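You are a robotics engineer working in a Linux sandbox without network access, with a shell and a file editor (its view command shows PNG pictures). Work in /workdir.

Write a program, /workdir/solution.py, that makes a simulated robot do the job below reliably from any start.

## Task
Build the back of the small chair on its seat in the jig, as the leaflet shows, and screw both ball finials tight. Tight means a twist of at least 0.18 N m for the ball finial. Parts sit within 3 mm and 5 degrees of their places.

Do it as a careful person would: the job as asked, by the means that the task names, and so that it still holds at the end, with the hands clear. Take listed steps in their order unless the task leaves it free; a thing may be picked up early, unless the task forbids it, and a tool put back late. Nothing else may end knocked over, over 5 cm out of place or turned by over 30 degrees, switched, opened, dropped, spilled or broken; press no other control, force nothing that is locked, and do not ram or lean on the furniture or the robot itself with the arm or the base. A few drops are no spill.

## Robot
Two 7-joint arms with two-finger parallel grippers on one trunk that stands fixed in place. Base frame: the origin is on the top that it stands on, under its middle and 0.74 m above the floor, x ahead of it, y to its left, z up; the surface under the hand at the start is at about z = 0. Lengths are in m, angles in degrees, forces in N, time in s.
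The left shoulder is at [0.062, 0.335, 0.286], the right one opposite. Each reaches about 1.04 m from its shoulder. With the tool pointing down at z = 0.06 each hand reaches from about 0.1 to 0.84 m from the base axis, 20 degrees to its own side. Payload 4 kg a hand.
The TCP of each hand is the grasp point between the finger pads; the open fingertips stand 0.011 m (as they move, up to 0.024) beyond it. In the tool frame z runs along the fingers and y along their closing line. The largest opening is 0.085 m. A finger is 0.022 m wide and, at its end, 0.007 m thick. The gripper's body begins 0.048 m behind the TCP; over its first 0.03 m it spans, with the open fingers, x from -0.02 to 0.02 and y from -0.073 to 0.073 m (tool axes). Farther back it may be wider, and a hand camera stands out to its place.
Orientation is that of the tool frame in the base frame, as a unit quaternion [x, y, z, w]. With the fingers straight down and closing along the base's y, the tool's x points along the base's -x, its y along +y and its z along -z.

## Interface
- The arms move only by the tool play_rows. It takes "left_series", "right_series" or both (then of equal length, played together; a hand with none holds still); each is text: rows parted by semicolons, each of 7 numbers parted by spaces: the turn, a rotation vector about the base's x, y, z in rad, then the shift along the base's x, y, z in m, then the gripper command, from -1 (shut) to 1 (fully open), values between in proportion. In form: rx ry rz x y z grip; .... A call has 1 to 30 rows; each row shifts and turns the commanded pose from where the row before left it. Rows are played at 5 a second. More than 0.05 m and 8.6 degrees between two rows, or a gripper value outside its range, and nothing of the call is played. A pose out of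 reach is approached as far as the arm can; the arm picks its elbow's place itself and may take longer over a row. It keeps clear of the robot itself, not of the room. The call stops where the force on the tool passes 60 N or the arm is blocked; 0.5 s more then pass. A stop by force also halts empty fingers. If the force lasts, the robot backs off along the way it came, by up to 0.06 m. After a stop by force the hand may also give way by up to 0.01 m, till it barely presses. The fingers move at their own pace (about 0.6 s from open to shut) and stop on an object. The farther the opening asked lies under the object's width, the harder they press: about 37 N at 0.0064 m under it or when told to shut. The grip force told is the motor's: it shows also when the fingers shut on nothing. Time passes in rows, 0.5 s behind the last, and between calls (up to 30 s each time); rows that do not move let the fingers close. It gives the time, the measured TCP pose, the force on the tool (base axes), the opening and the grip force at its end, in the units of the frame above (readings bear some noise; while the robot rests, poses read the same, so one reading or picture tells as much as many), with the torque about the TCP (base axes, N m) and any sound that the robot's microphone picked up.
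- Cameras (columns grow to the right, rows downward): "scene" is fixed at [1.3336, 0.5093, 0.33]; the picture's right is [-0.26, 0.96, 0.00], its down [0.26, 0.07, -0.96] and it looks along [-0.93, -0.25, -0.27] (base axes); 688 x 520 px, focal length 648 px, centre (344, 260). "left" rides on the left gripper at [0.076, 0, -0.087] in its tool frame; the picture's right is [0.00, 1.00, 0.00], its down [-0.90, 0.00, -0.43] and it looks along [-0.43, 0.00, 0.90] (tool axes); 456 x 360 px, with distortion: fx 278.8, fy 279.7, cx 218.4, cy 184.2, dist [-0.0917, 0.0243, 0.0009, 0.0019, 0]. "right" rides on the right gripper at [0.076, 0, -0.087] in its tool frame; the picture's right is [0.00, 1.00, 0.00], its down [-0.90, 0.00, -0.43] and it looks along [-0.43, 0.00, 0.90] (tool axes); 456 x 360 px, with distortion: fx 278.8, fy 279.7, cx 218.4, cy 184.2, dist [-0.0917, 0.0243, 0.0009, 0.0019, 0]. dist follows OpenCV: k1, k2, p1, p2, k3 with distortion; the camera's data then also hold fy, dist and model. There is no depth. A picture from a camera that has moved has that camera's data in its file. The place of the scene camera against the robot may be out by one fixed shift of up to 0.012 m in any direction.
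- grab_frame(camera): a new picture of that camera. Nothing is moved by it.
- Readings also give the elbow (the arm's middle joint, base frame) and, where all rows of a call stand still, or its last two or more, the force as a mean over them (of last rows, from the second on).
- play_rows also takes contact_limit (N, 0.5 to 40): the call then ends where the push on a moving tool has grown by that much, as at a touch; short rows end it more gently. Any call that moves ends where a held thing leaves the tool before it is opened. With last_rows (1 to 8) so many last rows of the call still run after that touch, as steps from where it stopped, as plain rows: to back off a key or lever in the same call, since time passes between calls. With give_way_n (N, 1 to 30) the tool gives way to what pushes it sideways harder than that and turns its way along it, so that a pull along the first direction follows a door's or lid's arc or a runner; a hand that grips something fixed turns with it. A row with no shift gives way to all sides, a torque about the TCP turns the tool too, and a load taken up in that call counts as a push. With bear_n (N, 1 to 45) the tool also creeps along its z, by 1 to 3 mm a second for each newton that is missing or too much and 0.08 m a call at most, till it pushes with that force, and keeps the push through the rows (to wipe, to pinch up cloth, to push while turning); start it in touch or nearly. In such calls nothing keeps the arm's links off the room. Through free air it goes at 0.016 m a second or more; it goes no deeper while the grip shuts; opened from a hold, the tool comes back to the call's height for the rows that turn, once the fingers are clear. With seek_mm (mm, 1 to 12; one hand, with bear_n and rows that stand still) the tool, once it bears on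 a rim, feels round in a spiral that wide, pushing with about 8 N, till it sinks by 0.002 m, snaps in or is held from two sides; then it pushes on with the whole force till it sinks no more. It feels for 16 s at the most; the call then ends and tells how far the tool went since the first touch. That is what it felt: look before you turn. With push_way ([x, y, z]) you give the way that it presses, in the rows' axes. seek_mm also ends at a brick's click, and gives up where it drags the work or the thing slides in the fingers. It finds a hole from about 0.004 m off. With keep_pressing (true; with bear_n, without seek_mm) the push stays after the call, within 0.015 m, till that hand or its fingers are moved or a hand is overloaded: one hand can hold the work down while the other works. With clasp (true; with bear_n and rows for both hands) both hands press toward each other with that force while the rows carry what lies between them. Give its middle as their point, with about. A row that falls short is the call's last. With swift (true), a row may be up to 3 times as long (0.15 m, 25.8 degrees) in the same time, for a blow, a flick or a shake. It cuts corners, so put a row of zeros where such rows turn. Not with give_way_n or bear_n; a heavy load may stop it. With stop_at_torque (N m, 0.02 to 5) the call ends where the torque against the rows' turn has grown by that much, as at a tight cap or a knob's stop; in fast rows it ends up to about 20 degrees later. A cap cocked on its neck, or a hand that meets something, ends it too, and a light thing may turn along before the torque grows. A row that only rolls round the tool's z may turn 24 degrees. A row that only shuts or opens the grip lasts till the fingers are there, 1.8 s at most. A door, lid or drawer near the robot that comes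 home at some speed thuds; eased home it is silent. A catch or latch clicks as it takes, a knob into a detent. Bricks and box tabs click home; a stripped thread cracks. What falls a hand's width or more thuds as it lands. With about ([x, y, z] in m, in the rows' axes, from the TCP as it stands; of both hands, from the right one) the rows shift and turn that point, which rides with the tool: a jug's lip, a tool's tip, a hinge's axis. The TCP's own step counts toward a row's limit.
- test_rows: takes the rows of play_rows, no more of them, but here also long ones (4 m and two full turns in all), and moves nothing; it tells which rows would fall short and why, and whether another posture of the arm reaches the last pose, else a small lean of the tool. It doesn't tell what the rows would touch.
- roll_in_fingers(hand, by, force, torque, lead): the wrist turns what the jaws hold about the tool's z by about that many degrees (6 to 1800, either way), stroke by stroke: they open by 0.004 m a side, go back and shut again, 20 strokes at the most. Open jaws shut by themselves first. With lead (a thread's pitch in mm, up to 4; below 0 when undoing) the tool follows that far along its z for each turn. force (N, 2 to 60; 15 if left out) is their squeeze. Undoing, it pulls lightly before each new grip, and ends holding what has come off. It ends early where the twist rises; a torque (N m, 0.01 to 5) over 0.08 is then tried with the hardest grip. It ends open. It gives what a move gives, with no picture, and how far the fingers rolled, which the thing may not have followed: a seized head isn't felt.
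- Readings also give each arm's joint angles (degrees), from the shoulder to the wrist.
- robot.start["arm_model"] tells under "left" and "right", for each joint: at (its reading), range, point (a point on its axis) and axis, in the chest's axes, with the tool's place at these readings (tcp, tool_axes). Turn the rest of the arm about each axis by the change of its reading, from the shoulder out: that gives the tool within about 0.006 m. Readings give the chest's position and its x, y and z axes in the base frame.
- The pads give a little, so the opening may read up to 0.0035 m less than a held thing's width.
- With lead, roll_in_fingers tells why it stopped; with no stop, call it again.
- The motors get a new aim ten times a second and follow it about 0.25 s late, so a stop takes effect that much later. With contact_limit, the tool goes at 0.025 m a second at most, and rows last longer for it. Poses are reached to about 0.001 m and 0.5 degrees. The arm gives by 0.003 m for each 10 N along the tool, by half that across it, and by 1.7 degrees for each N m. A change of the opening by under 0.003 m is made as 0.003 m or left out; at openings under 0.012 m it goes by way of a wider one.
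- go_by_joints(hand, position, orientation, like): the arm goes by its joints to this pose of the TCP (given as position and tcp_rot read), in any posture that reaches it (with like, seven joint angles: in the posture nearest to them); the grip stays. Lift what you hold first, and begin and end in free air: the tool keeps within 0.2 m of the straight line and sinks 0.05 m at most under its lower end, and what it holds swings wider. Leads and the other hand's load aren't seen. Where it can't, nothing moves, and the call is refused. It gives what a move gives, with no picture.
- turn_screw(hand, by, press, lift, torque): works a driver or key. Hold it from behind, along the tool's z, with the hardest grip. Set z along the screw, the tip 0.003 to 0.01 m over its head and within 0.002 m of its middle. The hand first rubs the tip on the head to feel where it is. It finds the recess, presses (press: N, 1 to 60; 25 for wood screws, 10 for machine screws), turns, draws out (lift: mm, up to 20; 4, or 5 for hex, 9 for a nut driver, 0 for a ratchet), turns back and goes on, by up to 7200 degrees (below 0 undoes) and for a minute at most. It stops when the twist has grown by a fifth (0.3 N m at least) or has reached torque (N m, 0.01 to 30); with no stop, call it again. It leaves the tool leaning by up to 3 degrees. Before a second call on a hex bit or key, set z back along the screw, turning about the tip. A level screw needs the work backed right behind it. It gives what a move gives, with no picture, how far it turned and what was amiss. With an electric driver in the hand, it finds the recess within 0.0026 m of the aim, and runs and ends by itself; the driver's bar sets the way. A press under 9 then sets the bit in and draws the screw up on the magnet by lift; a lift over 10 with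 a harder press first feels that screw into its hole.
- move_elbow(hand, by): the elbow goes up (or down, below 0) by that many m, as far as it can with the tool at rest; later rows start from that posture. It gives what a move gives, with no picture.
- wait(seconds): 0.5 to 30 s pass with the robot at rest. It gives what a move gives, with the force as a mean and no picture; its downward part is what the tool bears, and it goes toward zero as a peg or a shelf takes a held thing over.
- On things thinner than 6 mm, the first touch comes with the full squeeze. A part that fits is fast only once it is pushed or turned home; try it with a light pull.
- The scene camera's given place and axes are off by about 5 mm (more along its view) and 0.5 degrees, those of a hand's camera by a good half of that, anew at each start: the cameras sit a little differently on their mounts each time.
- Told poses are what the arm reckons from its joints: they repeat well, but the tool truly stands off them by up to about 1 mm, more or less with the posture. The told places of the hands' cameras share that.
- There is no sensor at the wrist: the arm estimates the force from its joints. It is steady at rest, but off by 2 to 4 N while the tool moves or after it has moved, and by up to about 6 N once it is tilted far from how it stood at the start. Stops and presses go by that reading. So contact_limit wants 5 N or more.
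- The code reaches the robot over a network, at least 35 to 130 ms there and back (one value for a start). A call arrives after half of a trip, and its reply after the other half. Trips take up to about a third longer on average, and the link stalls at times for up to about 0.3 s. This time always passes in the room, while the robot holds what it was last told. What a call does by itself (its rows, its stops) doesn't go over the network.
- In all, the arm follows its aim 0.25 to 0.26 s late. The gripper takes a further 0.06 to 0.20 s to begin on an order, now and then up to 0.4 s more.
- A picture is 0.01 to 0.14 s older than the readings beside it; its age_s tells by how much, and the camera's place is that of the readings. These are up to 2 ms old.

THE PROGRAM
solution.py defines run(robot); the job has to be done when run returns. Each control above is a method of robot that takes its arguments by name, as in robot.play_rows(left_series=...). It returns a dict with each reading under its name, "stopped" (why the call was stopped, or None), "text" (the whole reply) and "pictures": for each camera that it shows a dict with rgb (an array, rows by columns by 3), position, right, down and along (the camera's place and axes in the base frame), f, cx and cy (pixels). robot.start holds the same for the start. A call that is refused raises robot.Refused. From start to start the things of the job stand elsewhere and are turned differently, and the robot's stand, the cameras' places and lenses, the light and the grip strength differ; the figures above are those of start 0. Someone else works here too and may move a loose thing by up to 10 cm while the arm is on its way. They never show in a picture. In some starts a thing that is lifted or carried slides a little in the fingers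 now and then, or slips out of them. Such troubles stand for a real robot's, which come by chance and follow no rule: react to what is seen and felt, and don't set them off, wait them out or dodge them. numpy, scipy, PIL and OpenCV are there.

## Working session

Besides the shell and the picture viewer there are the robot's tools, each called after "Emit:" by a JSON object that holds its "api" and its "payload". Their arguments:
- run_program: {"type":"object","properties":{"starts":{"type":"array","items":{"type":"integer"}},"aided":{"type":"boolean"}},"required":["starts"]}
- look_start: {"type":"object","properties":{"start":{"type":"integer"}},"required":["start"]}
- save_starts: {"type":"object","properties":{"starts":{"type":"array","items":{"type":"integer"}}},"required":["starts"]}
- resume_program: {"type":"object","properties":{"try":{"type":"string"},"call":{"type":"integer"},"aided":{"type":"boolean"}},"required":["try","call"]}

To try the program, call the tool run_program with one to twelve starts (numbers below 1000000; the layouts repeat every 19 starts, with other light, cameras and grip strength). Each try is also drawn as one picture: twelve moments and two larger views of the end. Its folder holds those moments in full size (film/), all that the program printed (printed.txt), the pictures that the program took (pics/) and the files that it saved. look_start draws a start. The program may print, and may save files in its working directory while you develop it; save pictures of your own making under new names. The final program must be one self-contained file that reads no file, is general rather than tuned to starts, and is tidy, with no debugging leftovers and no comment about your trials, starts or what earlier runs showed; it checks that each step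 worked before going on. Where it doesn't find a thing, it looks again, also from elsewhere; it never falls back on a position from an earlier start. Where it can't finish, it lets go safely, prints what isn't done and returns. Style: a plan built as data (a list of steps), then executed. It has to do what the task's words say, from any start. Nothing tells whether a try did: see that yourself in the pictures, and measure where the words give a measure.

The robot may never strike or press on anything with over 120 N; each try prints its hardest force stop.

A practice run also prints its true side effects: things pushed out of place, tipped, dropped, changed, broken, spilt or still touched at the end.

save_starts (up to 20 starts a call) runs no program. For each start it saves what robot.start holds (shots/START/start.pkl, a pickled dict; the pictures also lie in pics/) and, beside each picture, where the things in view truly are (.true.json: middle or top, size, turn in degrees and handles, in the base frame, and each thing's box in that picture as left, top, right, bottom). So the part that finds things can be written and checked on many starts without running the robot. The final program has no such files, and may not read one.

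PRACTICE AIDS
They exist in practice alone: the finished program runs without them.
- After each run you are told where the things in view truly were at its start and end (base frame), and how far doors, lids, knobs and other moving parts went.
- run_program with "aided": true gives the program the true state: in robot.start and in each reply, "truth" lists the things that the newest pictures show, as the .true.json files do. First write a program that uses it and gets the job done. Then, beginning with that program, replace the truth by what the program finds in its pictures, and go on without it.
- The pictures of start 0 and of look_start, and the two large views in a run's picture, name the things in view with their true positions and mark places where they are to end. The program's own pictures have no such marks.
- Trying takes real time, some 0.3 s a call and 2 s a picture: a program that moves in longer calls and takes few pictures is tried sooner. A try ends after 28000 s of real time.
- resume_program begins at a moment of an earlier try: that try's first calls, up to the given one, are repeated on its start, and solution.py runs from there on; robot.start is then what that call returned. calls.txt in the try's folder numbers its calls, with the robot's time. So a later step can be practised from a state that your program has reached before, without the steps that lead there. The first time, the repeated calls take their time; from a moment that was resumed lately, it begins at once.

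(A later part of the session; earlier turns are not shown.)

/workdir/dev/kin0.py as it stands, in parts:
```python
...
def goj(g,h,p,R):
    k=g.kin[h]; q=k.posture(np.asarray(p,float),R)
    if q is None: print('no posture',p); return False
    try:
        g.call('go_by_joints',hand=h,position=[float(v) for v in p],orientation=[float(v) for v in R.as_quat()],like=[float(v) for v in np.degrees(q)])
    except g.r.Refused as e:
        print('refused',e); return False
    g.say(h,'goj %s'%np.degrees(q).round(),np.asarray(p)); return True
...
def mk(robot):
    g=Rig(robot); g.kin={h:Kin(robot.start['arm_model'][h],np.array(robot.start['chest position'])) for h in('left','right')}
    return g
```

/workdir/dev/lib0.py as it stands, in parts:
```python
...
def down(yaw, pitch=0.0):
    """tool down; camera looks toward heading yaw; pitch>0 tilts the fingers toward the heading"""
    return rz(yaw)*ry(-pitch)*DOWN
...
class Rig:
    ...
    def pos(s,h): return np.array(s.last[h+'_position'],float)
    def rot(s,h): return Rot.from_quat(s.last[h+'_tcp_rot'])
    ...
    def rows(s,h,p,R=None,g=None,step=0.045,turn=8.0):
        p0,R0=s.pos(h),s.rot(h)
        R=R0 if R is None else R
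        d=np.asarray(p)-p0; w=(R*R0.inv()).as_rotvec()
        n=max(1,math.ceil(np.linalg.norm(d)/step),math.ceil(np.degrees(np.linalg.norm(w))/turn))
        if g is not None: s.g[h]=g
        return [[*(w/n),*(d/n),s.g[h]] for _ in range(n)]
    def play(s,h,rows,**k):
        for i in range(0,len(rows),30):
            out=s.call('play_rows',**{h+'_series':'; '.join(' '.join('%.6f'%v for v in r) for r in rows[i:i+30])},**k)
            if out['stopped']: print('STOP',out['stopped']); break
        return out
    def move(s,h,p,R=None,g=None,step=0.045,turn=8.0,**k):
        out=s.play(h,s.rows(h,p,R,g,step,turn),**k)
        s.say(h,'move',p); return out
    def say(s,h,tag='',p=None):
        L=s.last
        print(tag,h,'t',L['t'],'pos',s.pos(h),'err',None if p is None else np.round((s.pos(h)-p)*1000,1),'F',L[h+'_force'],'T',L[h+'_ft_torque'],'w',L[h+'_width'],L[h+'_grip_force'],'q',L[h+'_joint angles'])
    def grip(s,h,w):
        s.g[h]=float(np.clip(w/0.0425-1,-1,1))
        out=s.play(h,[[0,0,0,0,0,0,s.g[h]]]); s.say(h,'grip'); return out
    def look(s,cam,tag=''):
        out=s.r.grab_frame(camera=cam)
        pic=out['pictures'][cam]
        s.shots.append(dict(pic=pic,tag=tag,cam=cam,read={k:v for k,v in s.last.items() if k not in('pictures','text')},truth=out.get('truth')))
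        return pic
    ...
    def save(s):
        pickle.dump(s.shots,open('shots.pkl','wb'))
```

View /tmp/a.png

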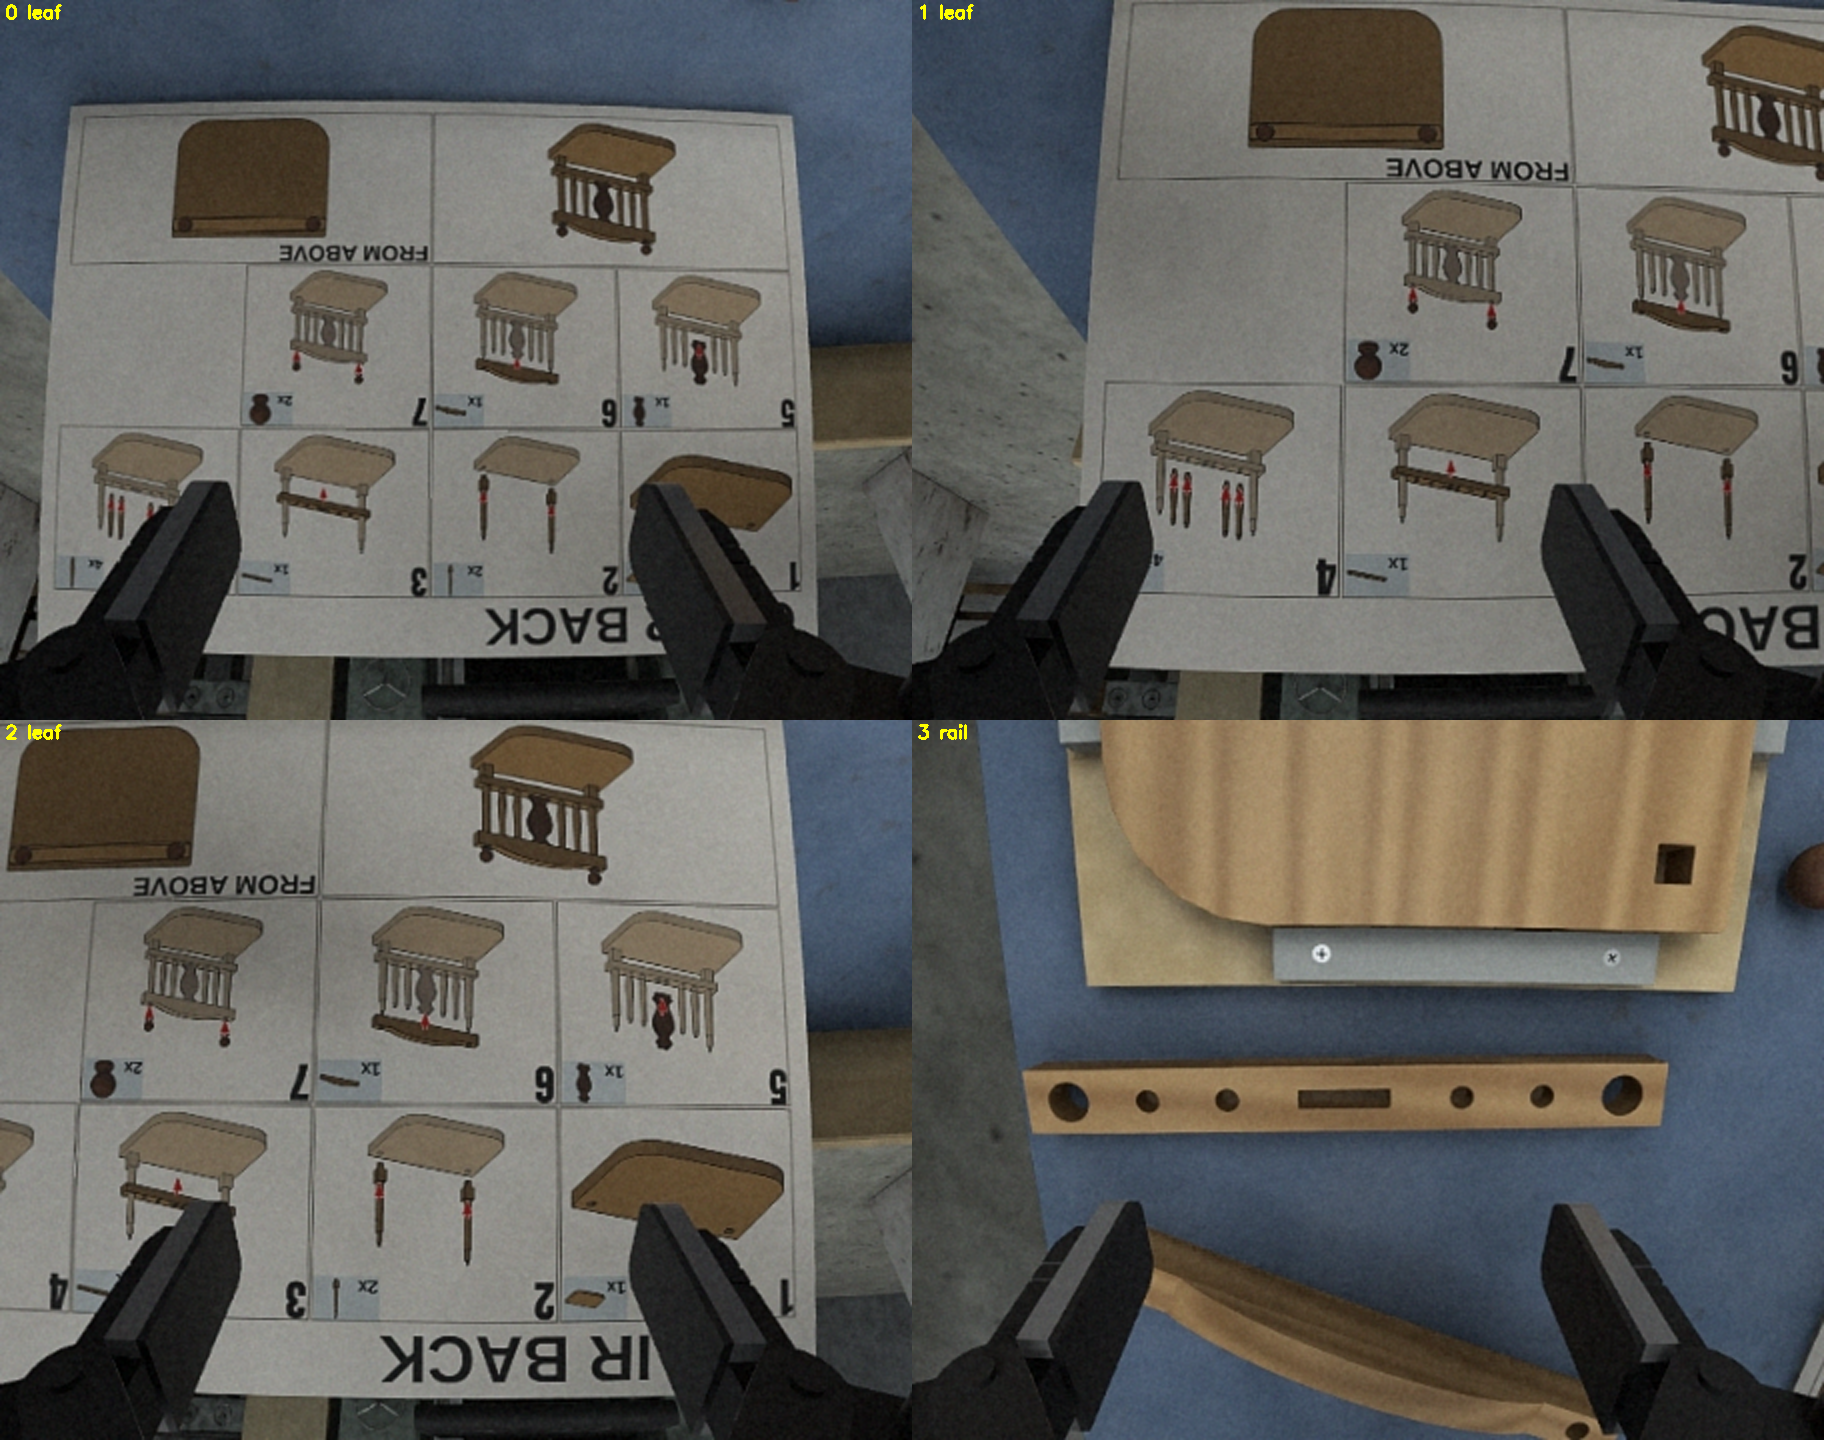

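View /tmp/b.png

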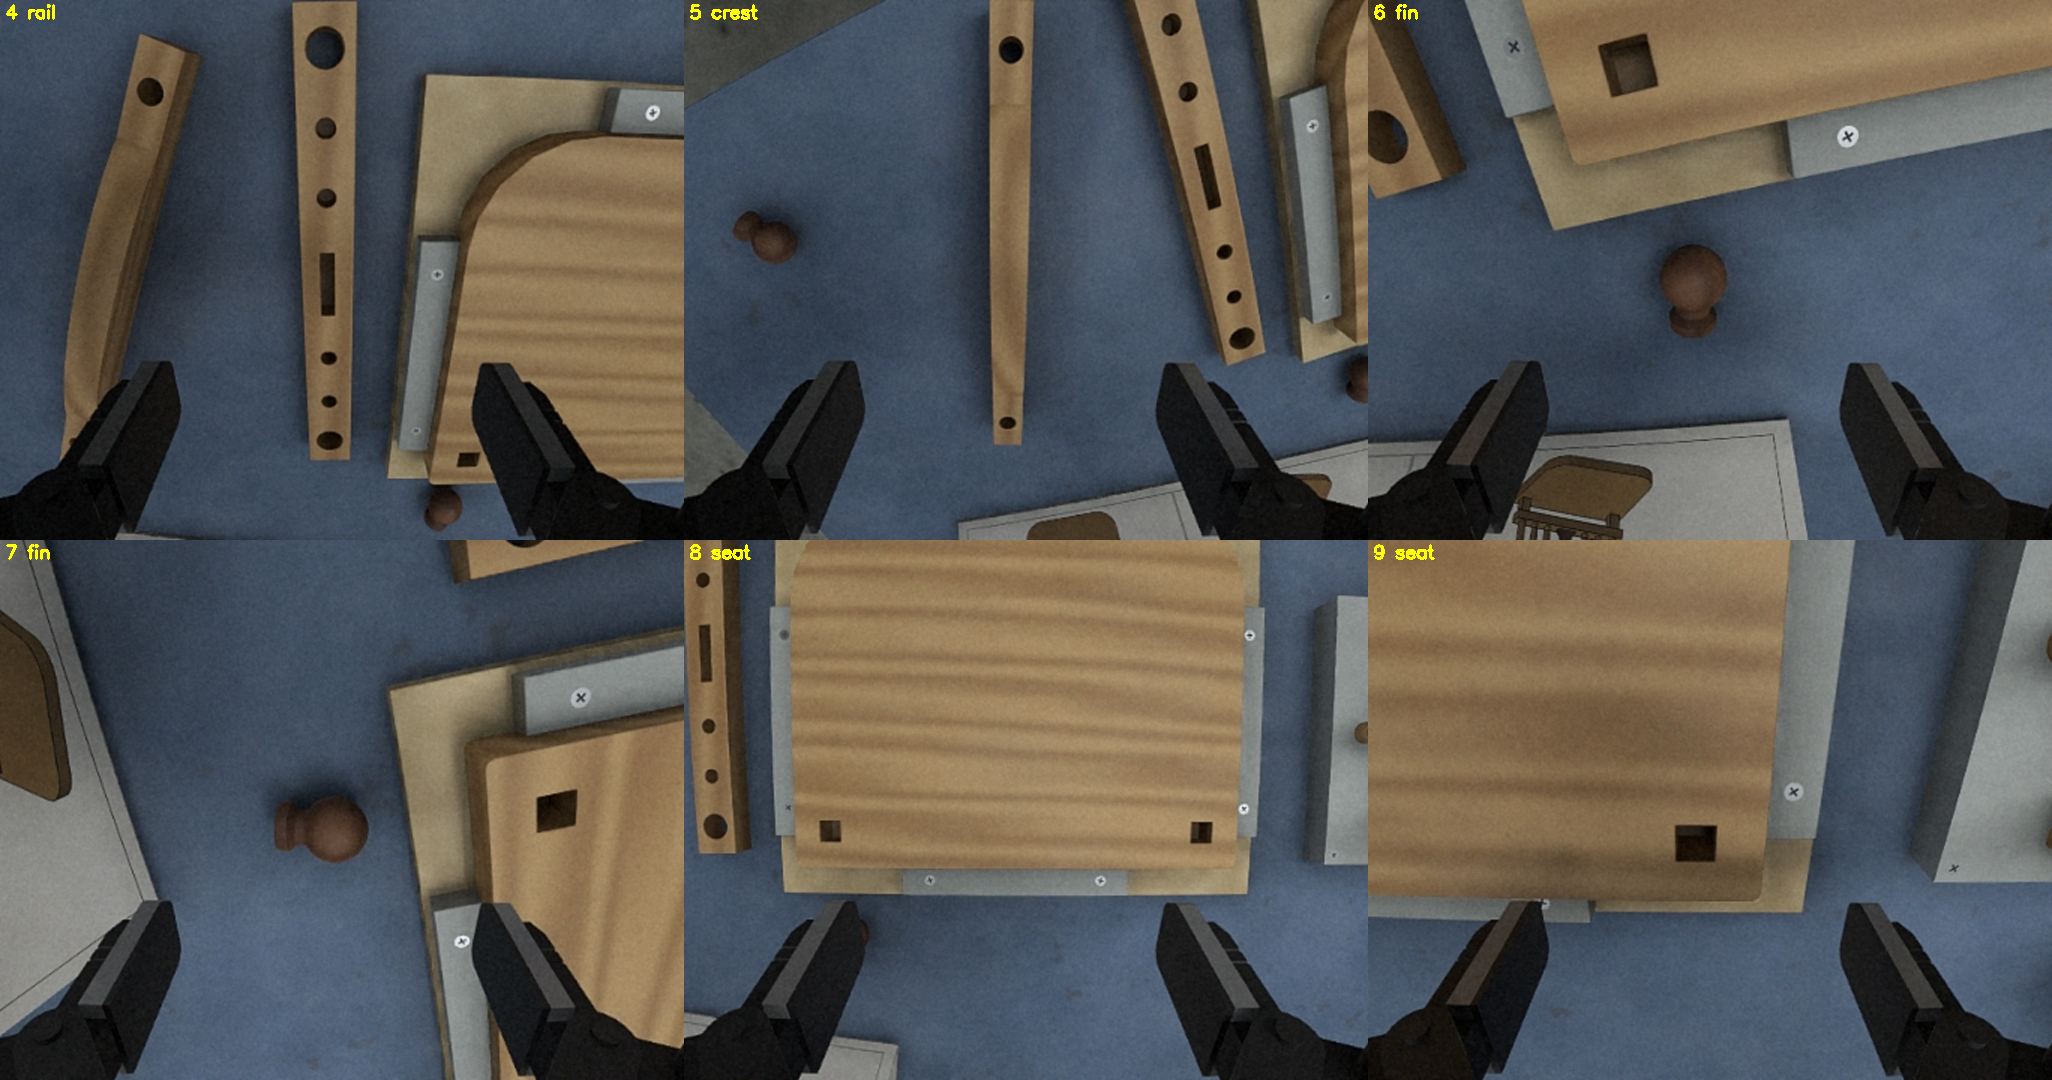

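View /tmp/c.png

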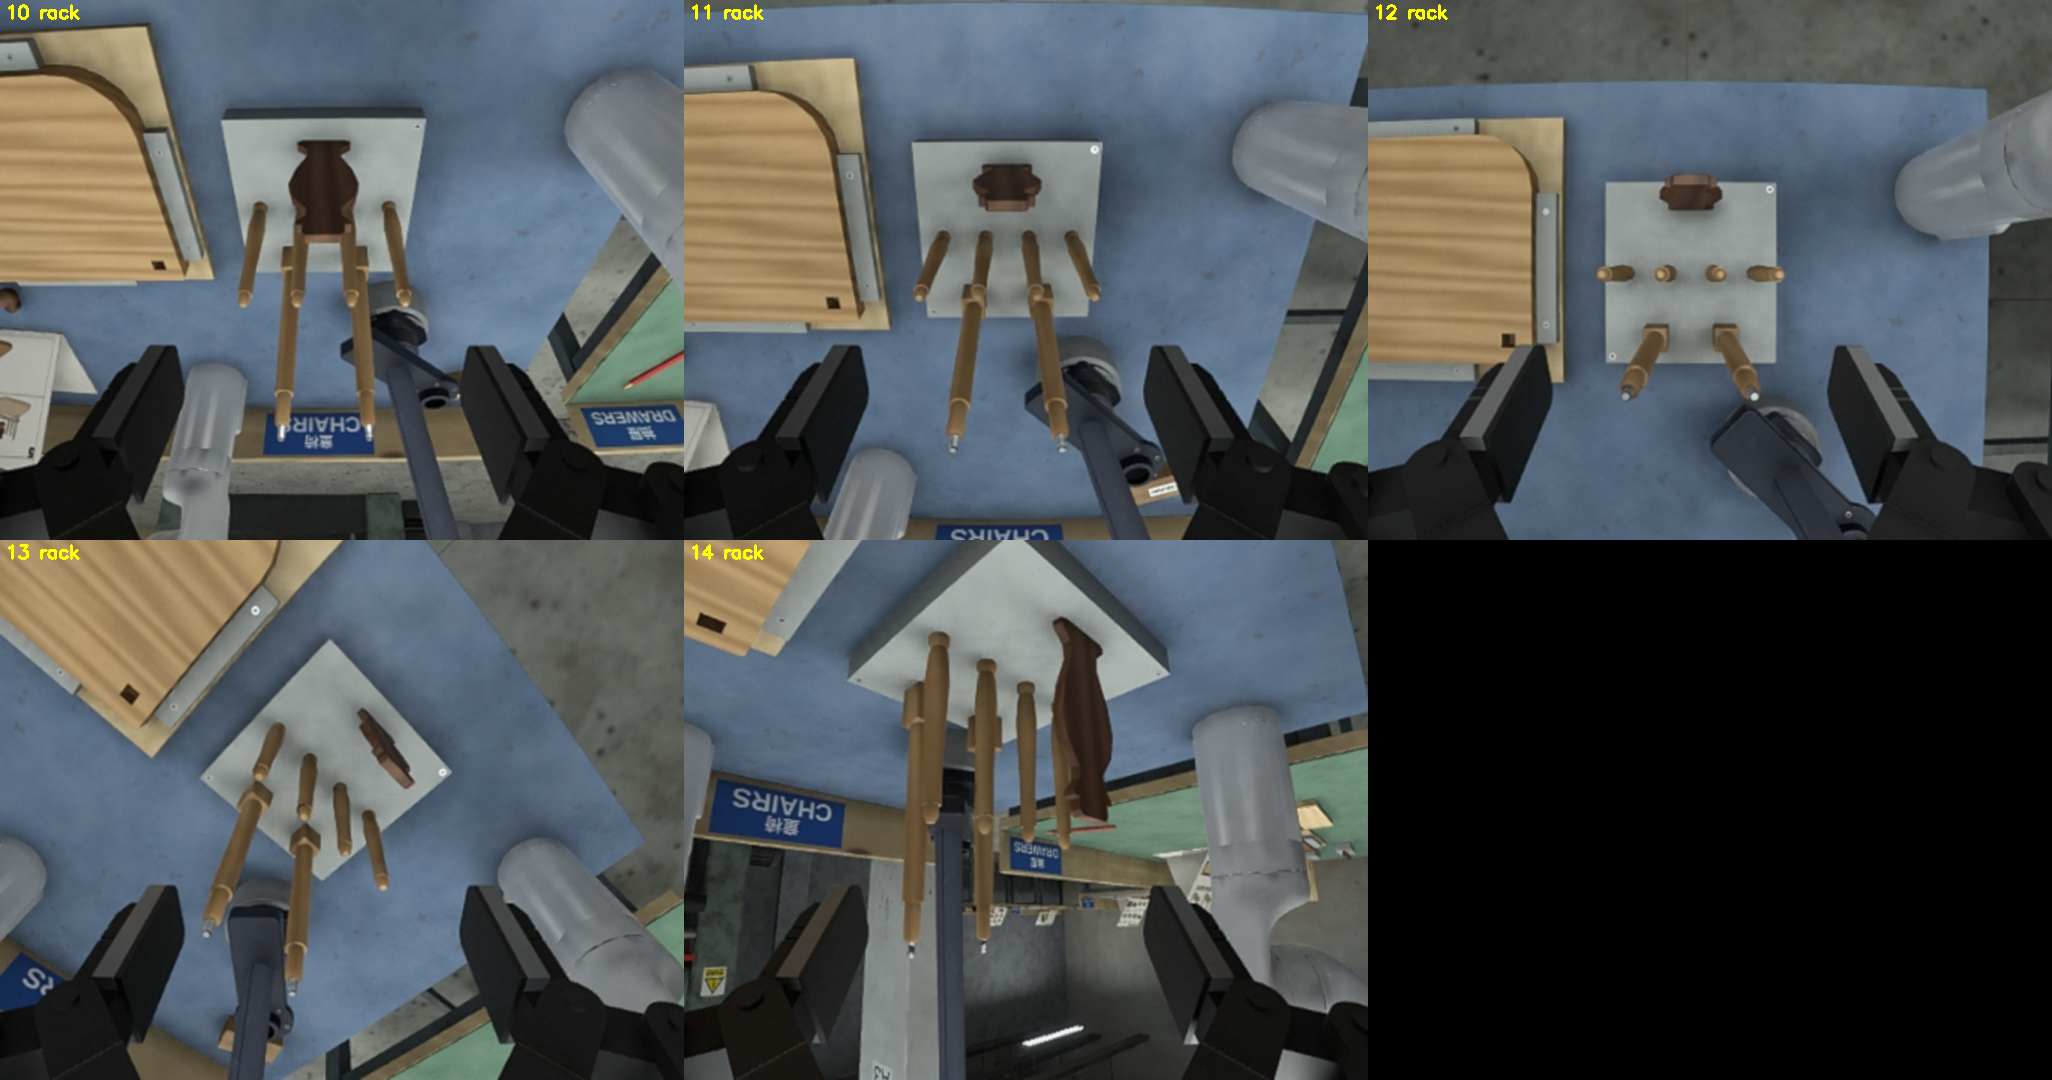

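```bash
cd /workdir; cat > dev/geo.py <<'E'
import numpy as np, cv2, pickle
from scipy.spatial.transform import Rotation as Rot
np.set_printoptions(precision=4, suppress=True, linewidth=200)
def proj(pic,P):
    P=np.asarray(P,float); d=P-pic['position']
    z=d@pic['along']; x=d@pic['right']/z; y=d@pic['down']/z
    if 'dist' in pic:
        k1,k2,p1,p2,k3=pic['dist']; r2=x*x+y*y; f=1+r2*(k1+r2*(k2+r2*k3))
        x,y=x*f+2*p1*x*y+p2*(r2+2*x*x), y*f+p1*(r2+2*y*y)+2*p2*x*y
    return np.stack([pic['f']*x+pic['cx'],pic.get('fy',pic['f'])*y+pic['cy']],-1)
def rect(pic,o,a,b,ra,rb,res):
    A,B=np.meshgrid(np.arange(ra[0],ra[1],res),np.arange(rb[1],rb[0],-res))
    P=np.asarray(o)+A[...,None]*np.asarray(a)+B[...,None]*np.asarray(b)
    uv=proj(pic,P).astype(np.float32)
    return cv2.remap(pic['rgb'],uv[...,0],uv[...,1],cv2.INTER_CUBIC)
def grid(im,ra,rb,res,step=0.01):
    im=im.copy()
    for a in np.arange(np.ceil(ra[0]/step)*step,ra[1],step):
        x=int(round((a-ra[0])/res)); im[::4,min(x,im.shape[1]-1)]=(0,255,0); cv2.putText(im,'%d'%round(a*1000),(x+2,12),0,0.35,(255,255,0),1)
    for b in np.arange(np.ceil(rb[0]/step)*step,rb[1],step):
        y=int(round((rb[1]-b)/res)); im[min(y,im.shape[0]-1),::4]=(0,255,0); cv2.putText(im,'%d'%round(b*1000),(2,y-2),0,0.35,(255,255,0),1)
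    return im
def gam(im,g=0.6): return (255*(im/255.)**g).astype(np.uint8)
def sv(n,im): cv2.imwrite(n,im[...,::-1])
def dirv(d): return np.array([np.cos(np.radians(d)),np.sin(np.radians(d)),0])
Z=np.array([0,0,1.])
E
cat > /tmp/t.py <<'E'
import sys; sys.path.insert(0,'/workdir/dev')
from geo import *
S=pickle.load(open('/workdir/runs/004_start0/shots.pkl','rb'))
ra=(-0.16,0.16); rb=(-0.03,0.03); res=0.0002
a=grid(rect(S[3]['pic'],[0.611,0.271,0.02],dirv(-44),dirv(46),ra,rb,res),ra,rb,res)
b=grid(rect(S[5]['pic'],[0.699,0.371,0.028],dirv(-67),dirv(23),ra,rb,res),ra,rb,res)
rb=(0.07,0.13)
c=grid(rect(S[8]['pic'],[0.431,0.134,0.037],dirv(45),dirv(135),ra,rb,res),ra,rb,res)
rb=(-0.01,0.06)
d=grid(rect(S[15]['pic'],[0.699,0.371,0.0]+0.011*dirv(23),dirv(113),Z,ra,rb,res),ra,rb,res)
sv('/tmp/a.png',np.vstack([a,b,c,d]))
ra=(-0.04,0.04); rb=(0,0.26); res=0.00025
ims=[]
for i,o,dd in ((14,[0.17,0,0],90),(14,[0.238,-0.024,0],90),(14,[0.206,-0.055,0],90),(10,[0.243,-0.123,0],45),(10,[0.17,0,0],45)):
    ims.append(grid(gam(rect(S[i]['pic'],o,dirv(dd),Z,ra,rb,res)),ra,rb,res))
sv('/tmp/b.png',np.hstack(ims))
E
python3 /tmp/t.py
```

```text
(no output)
```

View /tmp/a.png

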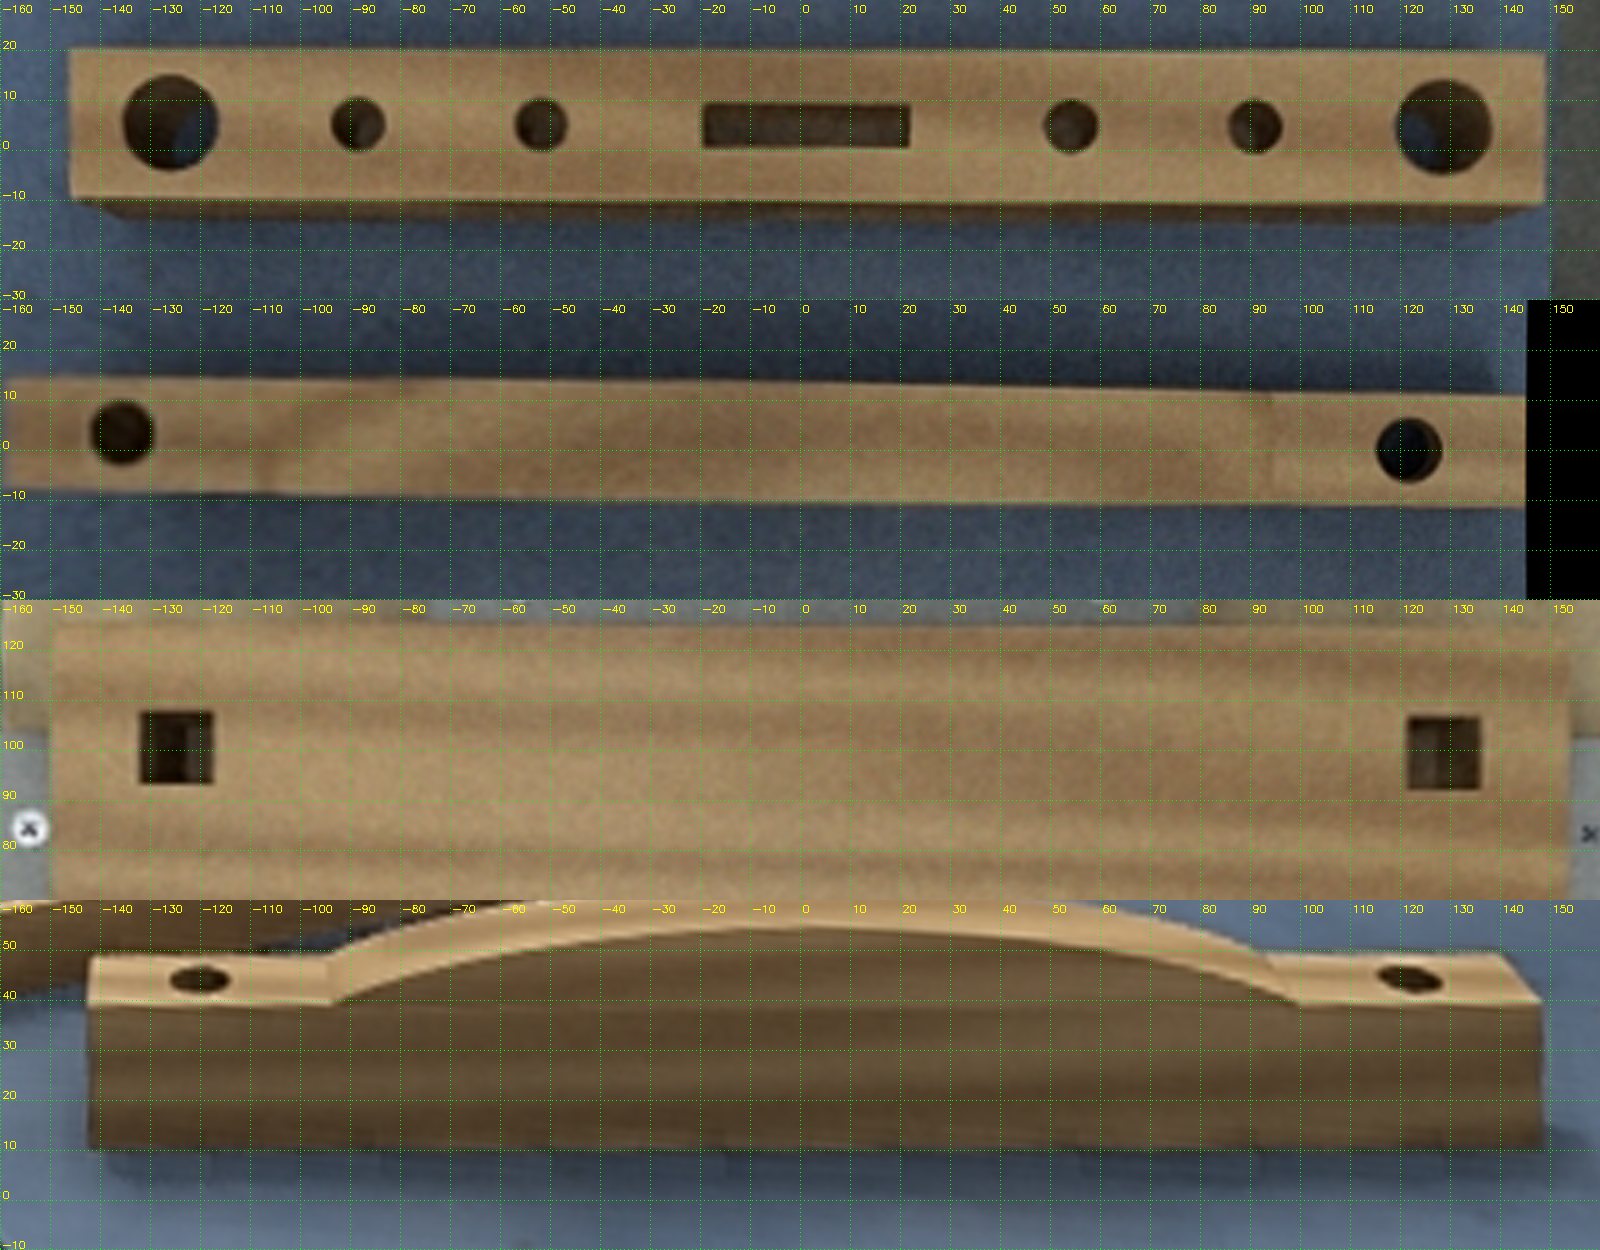

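View /tmp/b.png

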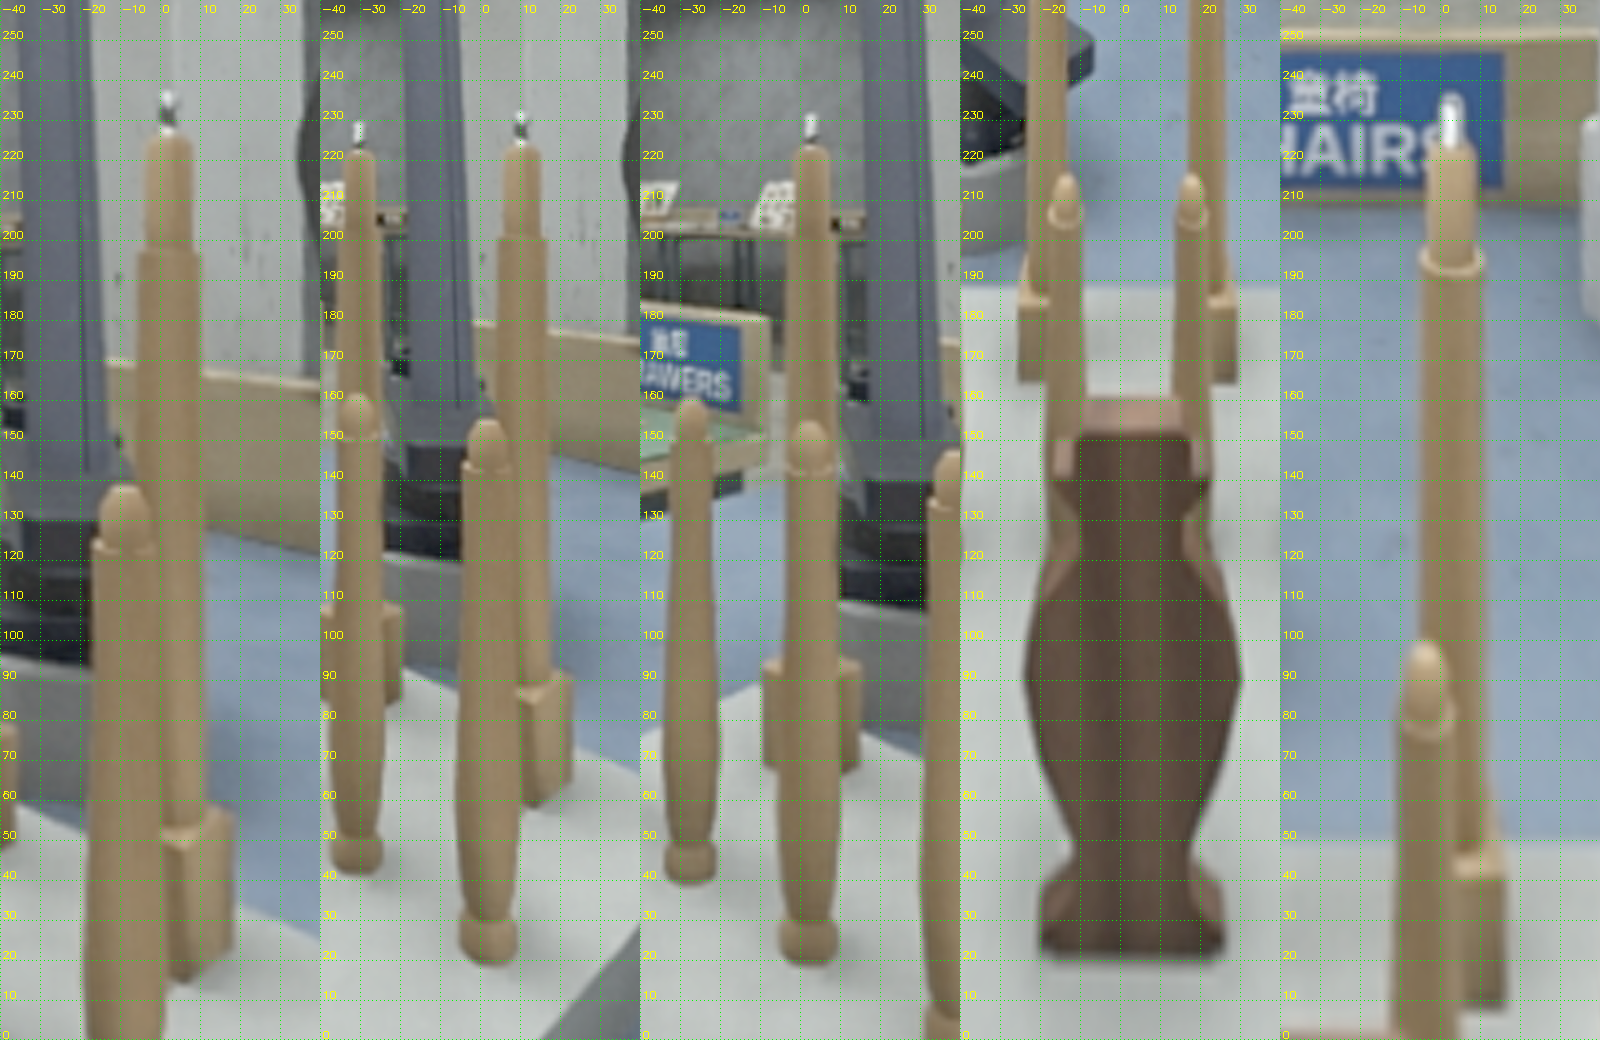

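```bash
cd /workdir; cat > dev/e2.py <<'E'
SEAT=np.array([0.4313,0.1343,0]); U=np.array([1,1,0])/2**.5; V=np.array([-1,1,0])/2**.5
def S(u,v,z): return SEAT+u*U+v*V+[0,0,z]
def fine(g,h,p,R,n=4):
    for i in range(n):
        e=g.pos(h)-p; w=np.degrees((g.rot(h)*R.inv()).as_rotvec())
        print('   err',np.round(e*1000,1),np.round(w,2))
        if np.abs(e).max()<0.00015 and np.abs(w).max()<0.1: break
        g.play(h,g.rows(h,p,R))
def run(robot):
    g=mk(robot); h='left'
    g.move('right',g.pos('right')+[0,0,0.05])
    g.move('right',[0.4,-0.45,0.36],down(-80))
    g.move(h,[0.42,0.3,0.33],down(-60))
    R=down(-135)
    g.move(h,[0.3,0.1,0.33],R)
    p=S(-0.28,0.09,0.30)
    g.move(h,p,R,g=0)
    for i in range(3):
        g.play(h,[[0,0,0,0,0,0,0]]); g.say(h,'zero',p)
    fine(g,h,p,R)
    for i in range(5):
        g.play(h,[[0,0,0,0.0003,0,0,0]]); g.say(h,'0.3',p)
    fine(g,h,p,R)
    g.look(h,'above')
    p=S(-0.28,0.09,0.197)
    g.move(h,p,R,step=0.02); fine(g,h,p,R)
    g.look(h,'around')
    g.grip(h,0.0)
    g.look(h,'held')
    g.move(h,p+[0,0,0.03],R,step=0.005)
    g.move(h,p+[0,0,0.07],R,step=0.02)
    g.look(h,'lifted')
    p=S(0.125,0.095,0.26)
    g.move(h,p,R,step=0.03)
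    p=S(0.125,0.095,0.197+0.013+0.018+0.004)
    g.move(h,p,R,step=0.01); fine(g,h,p,R)
    g.look(h,'over'); g.look('scene')
    for i in range(13):
        o=g.move(h,p-[0,0,0.002*(i+1)],R,contact_limit=10)
        if o['stopped']: print(o['text']); break
    o=g.play(h,[[0,0,0,0,0,0,-1]]*5,bear_n=15,seek_mm=4); print(o['text'])
    g.look(h,'in')
    g.grip(h,0.04)
    g.move(h,g.pos(h)+[0,0,0.08],R,step=0.02)
    g.look(h,'out')
    g.save()
E
cat dev/lib0.py dev/kin0.py dev/e2.py > solution.py
```

```text
(no output)
```

Emit:
{"api": "run_program", "payload": {"starts": [0]}}

```text
start 0: the program ran to its end; ended at 73 s after 59 calls; force stops 0; side effects: none; picture: runs/005_start0/film.png
truly, at the start (base frame, m): chair post middle [0.12, -0.049, 0.123], turned 45.0 degrees; chair post middle [0.17, 0.0, 0.123], turned 45.0 degrees; lower back rail middle [0.611, 0.271, 0.01], turned -44.0 degrees; turned spindle middle [0.144, -0.117, 0.084], turned 45.0 degrees; turned spindle middle [0.175, -0.086, 0.084], turned 45.0 degrees; turned spindle middle [0.206, -0.055, 0.084], turned 45.0 degrees; turned spindle middle [0.238, -0.024, 0.084], turned 45.0 degrees; vase splat middle [0.24, -0.12, 0.084], turned 45.0 degrees; arched crest rail middle [0.699, 0.371, 0.023], turned -67.0 degrees; ball finial middle [0.853, 0.418, 0.013], turned -98.0 degrees; ball finial middle [0.391, 0.351, 0.013], turned 32.0 degrees; leaflet middle [0.41, 0.599, 0.133], turned 39.0 degrees; small chair seat middle [0.431, 0.134, 0.025], turned 45.0 degrees
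truly, at the end (base frame, m): chair post middle [0.12, -0.049, 0.123], turned 45.0 degrees; chair post middle [0.452, 0.29, 0.136], turned 45.0 degrees; lower back rail middle [0.611, 0.271, 0.01], turned -44.0 degrees; turned spindle middle [0.144, -0.117, 0.084], turned 45.0 degrees; turned spindle middle [0.175, -0.086, 0.084], turned 45.0 degrees; turned spindle middle [0.206, -0.055, 0.084], turned 45.0 degrees; turned spindle middle [0.238, -0.024, 0.084], turned 45.0 degrees; vase splat middle [0.24, -0.12, 0.084], turned 45.0 degrees; arched crest rail middle [0.699, 0.371, 0.023], turned -67.0 degrees; ball finial middle [0.853, 0.418, 0.013], turned -98.0 degrees; ball finial middle [0.391, 0.351, 0.013], turned 32.0 degrees; small chair seat middle [0.431, 0.134, 0.025], turned 45.0 degrees; leaflet middle [0.41, 0.599, 0.133], turned 39.0 degrees
1.7, 2.1] T [-0.28, -0.03, 0.14] w 0.0164 36.6 q [30.5, 18.3, 32.6, 104.2, -11.2, 60.8, -38.7]
move left t 47.4 pos [0.4523 0.2901 0.2181] err [-0.2  0.2  0.1] F [1.0, 1.0, 2.7] T [-0.2, 0.0, 0.12] w 0.0164 36.3 q [30.5, 18.4, 32.5, 104.4, -11.3, 60.4, -38.6]
move left t 48.2 pos [0.4532 0.2894 0.2159] err [ 0.7 -0.5 -0.1] F [0.3, 0.6, 2.1] T [-0.03, -0.08, 0.1] w 0.0164 37.0 q [30.4, 18.8, 32.5, 104.4, -11.4, 60.2, -38.6]
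move left t 49.1 pos [0.4523 0.2903 0.2143] err [-0.2  0.4  0.3] F [1.1, -0.5, 2.4] T [0.05, 0.0, 0.04] w 0.0164 37.1 q [30.1, 18.5, 32.5, 105.0, -11.9, 59.6, -38.4]
move left t 49.9 pos [0.453  0.2893 0.2117] err [ 0.5 -0.6 -0.3] F [0.4, -0.7, 2.5] T [-0.06, -0.06, 0.17] w 0.0164 36.9 q [30.4, 19.0, 32.3, 104.9, -11.6, 59.4, -38.4]
move left t 50.7 pos [0.4516 0.2902 0.2103] err [-0.9  0.3  0.3] F [1.7, -0.5, 1.7] T [-0.09, -0.07, 0.09] w 0.0164 37.2 q [30.2, 18.8, 32.3, 105.6, -11.8, 58.8, -38.1]
move left t 51.8 pos [0.4537 0.2897 0.21  ] err [ 1.2 -0.2  2. ] F [0.7, 1.3, 6.0] T [-0.28, 0.02, -0.07] w 0.0164 37.0 q [30.2, 19.4, 32.3, 104.7, -11.7, 59.5, -38.3]
move left t 52.6 pos [0.4524 0.2899 0.21  ] err [-0.1  0.   4. ] F [0.4, 0.5, 15.0] T [-0.08, 0.08, -0.04] w 0.0164 37.1 q [30.5, 18.8, 32.4, 105.6, -11.4, 58.4, -38.6]
t: 69.4
left_position: [0.4534, 0.2906, 0.2086]
left_tcp_rot: [0.925, 0.38, 0.0, 0.0]
left_force: [-0.7, -2.3, 10.8]
left_mean force: [0.15, 0.16, 9.5]
left_ft_torque: [0.15, -0.17, -0.05]
left_width: 0.0164
left_grip_force: 37.4
left_joint angles: [29.1, 19.2, 31.1, 105.2, -11.5, 58.8, -38.0]
left_elbow: [0.1869, 0.2672, 0.682]
right_position: [0.3998, -0.4503, 0.3594]
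right_tcp_rot: [0.642, 0.767, 0.0, 0.0]
right_force: [1.7, 0.7, -0.9]
right_mean force: [1.68, 0.64, -0.92]
right_ft_torque: [-0.11, 0.35, -0.08]
right_width: 0.0852
right_grip_force: 0.1
right_joint angles: [0.4, 6.4, 23.1, 90.4, -2.5, 83.7, 123.0]
right_elbow: [0.109, -0.3359, 0.7039]
left joints allow a turn about the tool's z of: [290.0, -190.0]
the left tool went since the first touch: [0.0011, 0.0009, -0.0013]
chest position: [0.0001, -0.0001, 0.2858]
chest axes: [[1.0, 0.0, 0.0001], [0.0, 1.0, 0.0001], [-0.0001, -0.0001, 1.0]]
grip left t 71.1 pos [0.4536 0.2905 0.2085] err None F [0.2, -1.4, 2.4] T [0.13, -0.13, 0.06] w 0.04 0.0 q [29.1, 19.3, 31.1, 105.0, -11.5, 59.0, -38.1]
move left t 72.5 pos [0.4521 0.2911 0.2854] err [-1.5  0.6 -3.1] F [-0.2, -0.7, 2.3] T [-0.02, -0.19, -0.07] w 0.04 0.0 q [30.8, 13.8, 32.0, 96.6, -7.4, 71.5, -42.4]
```

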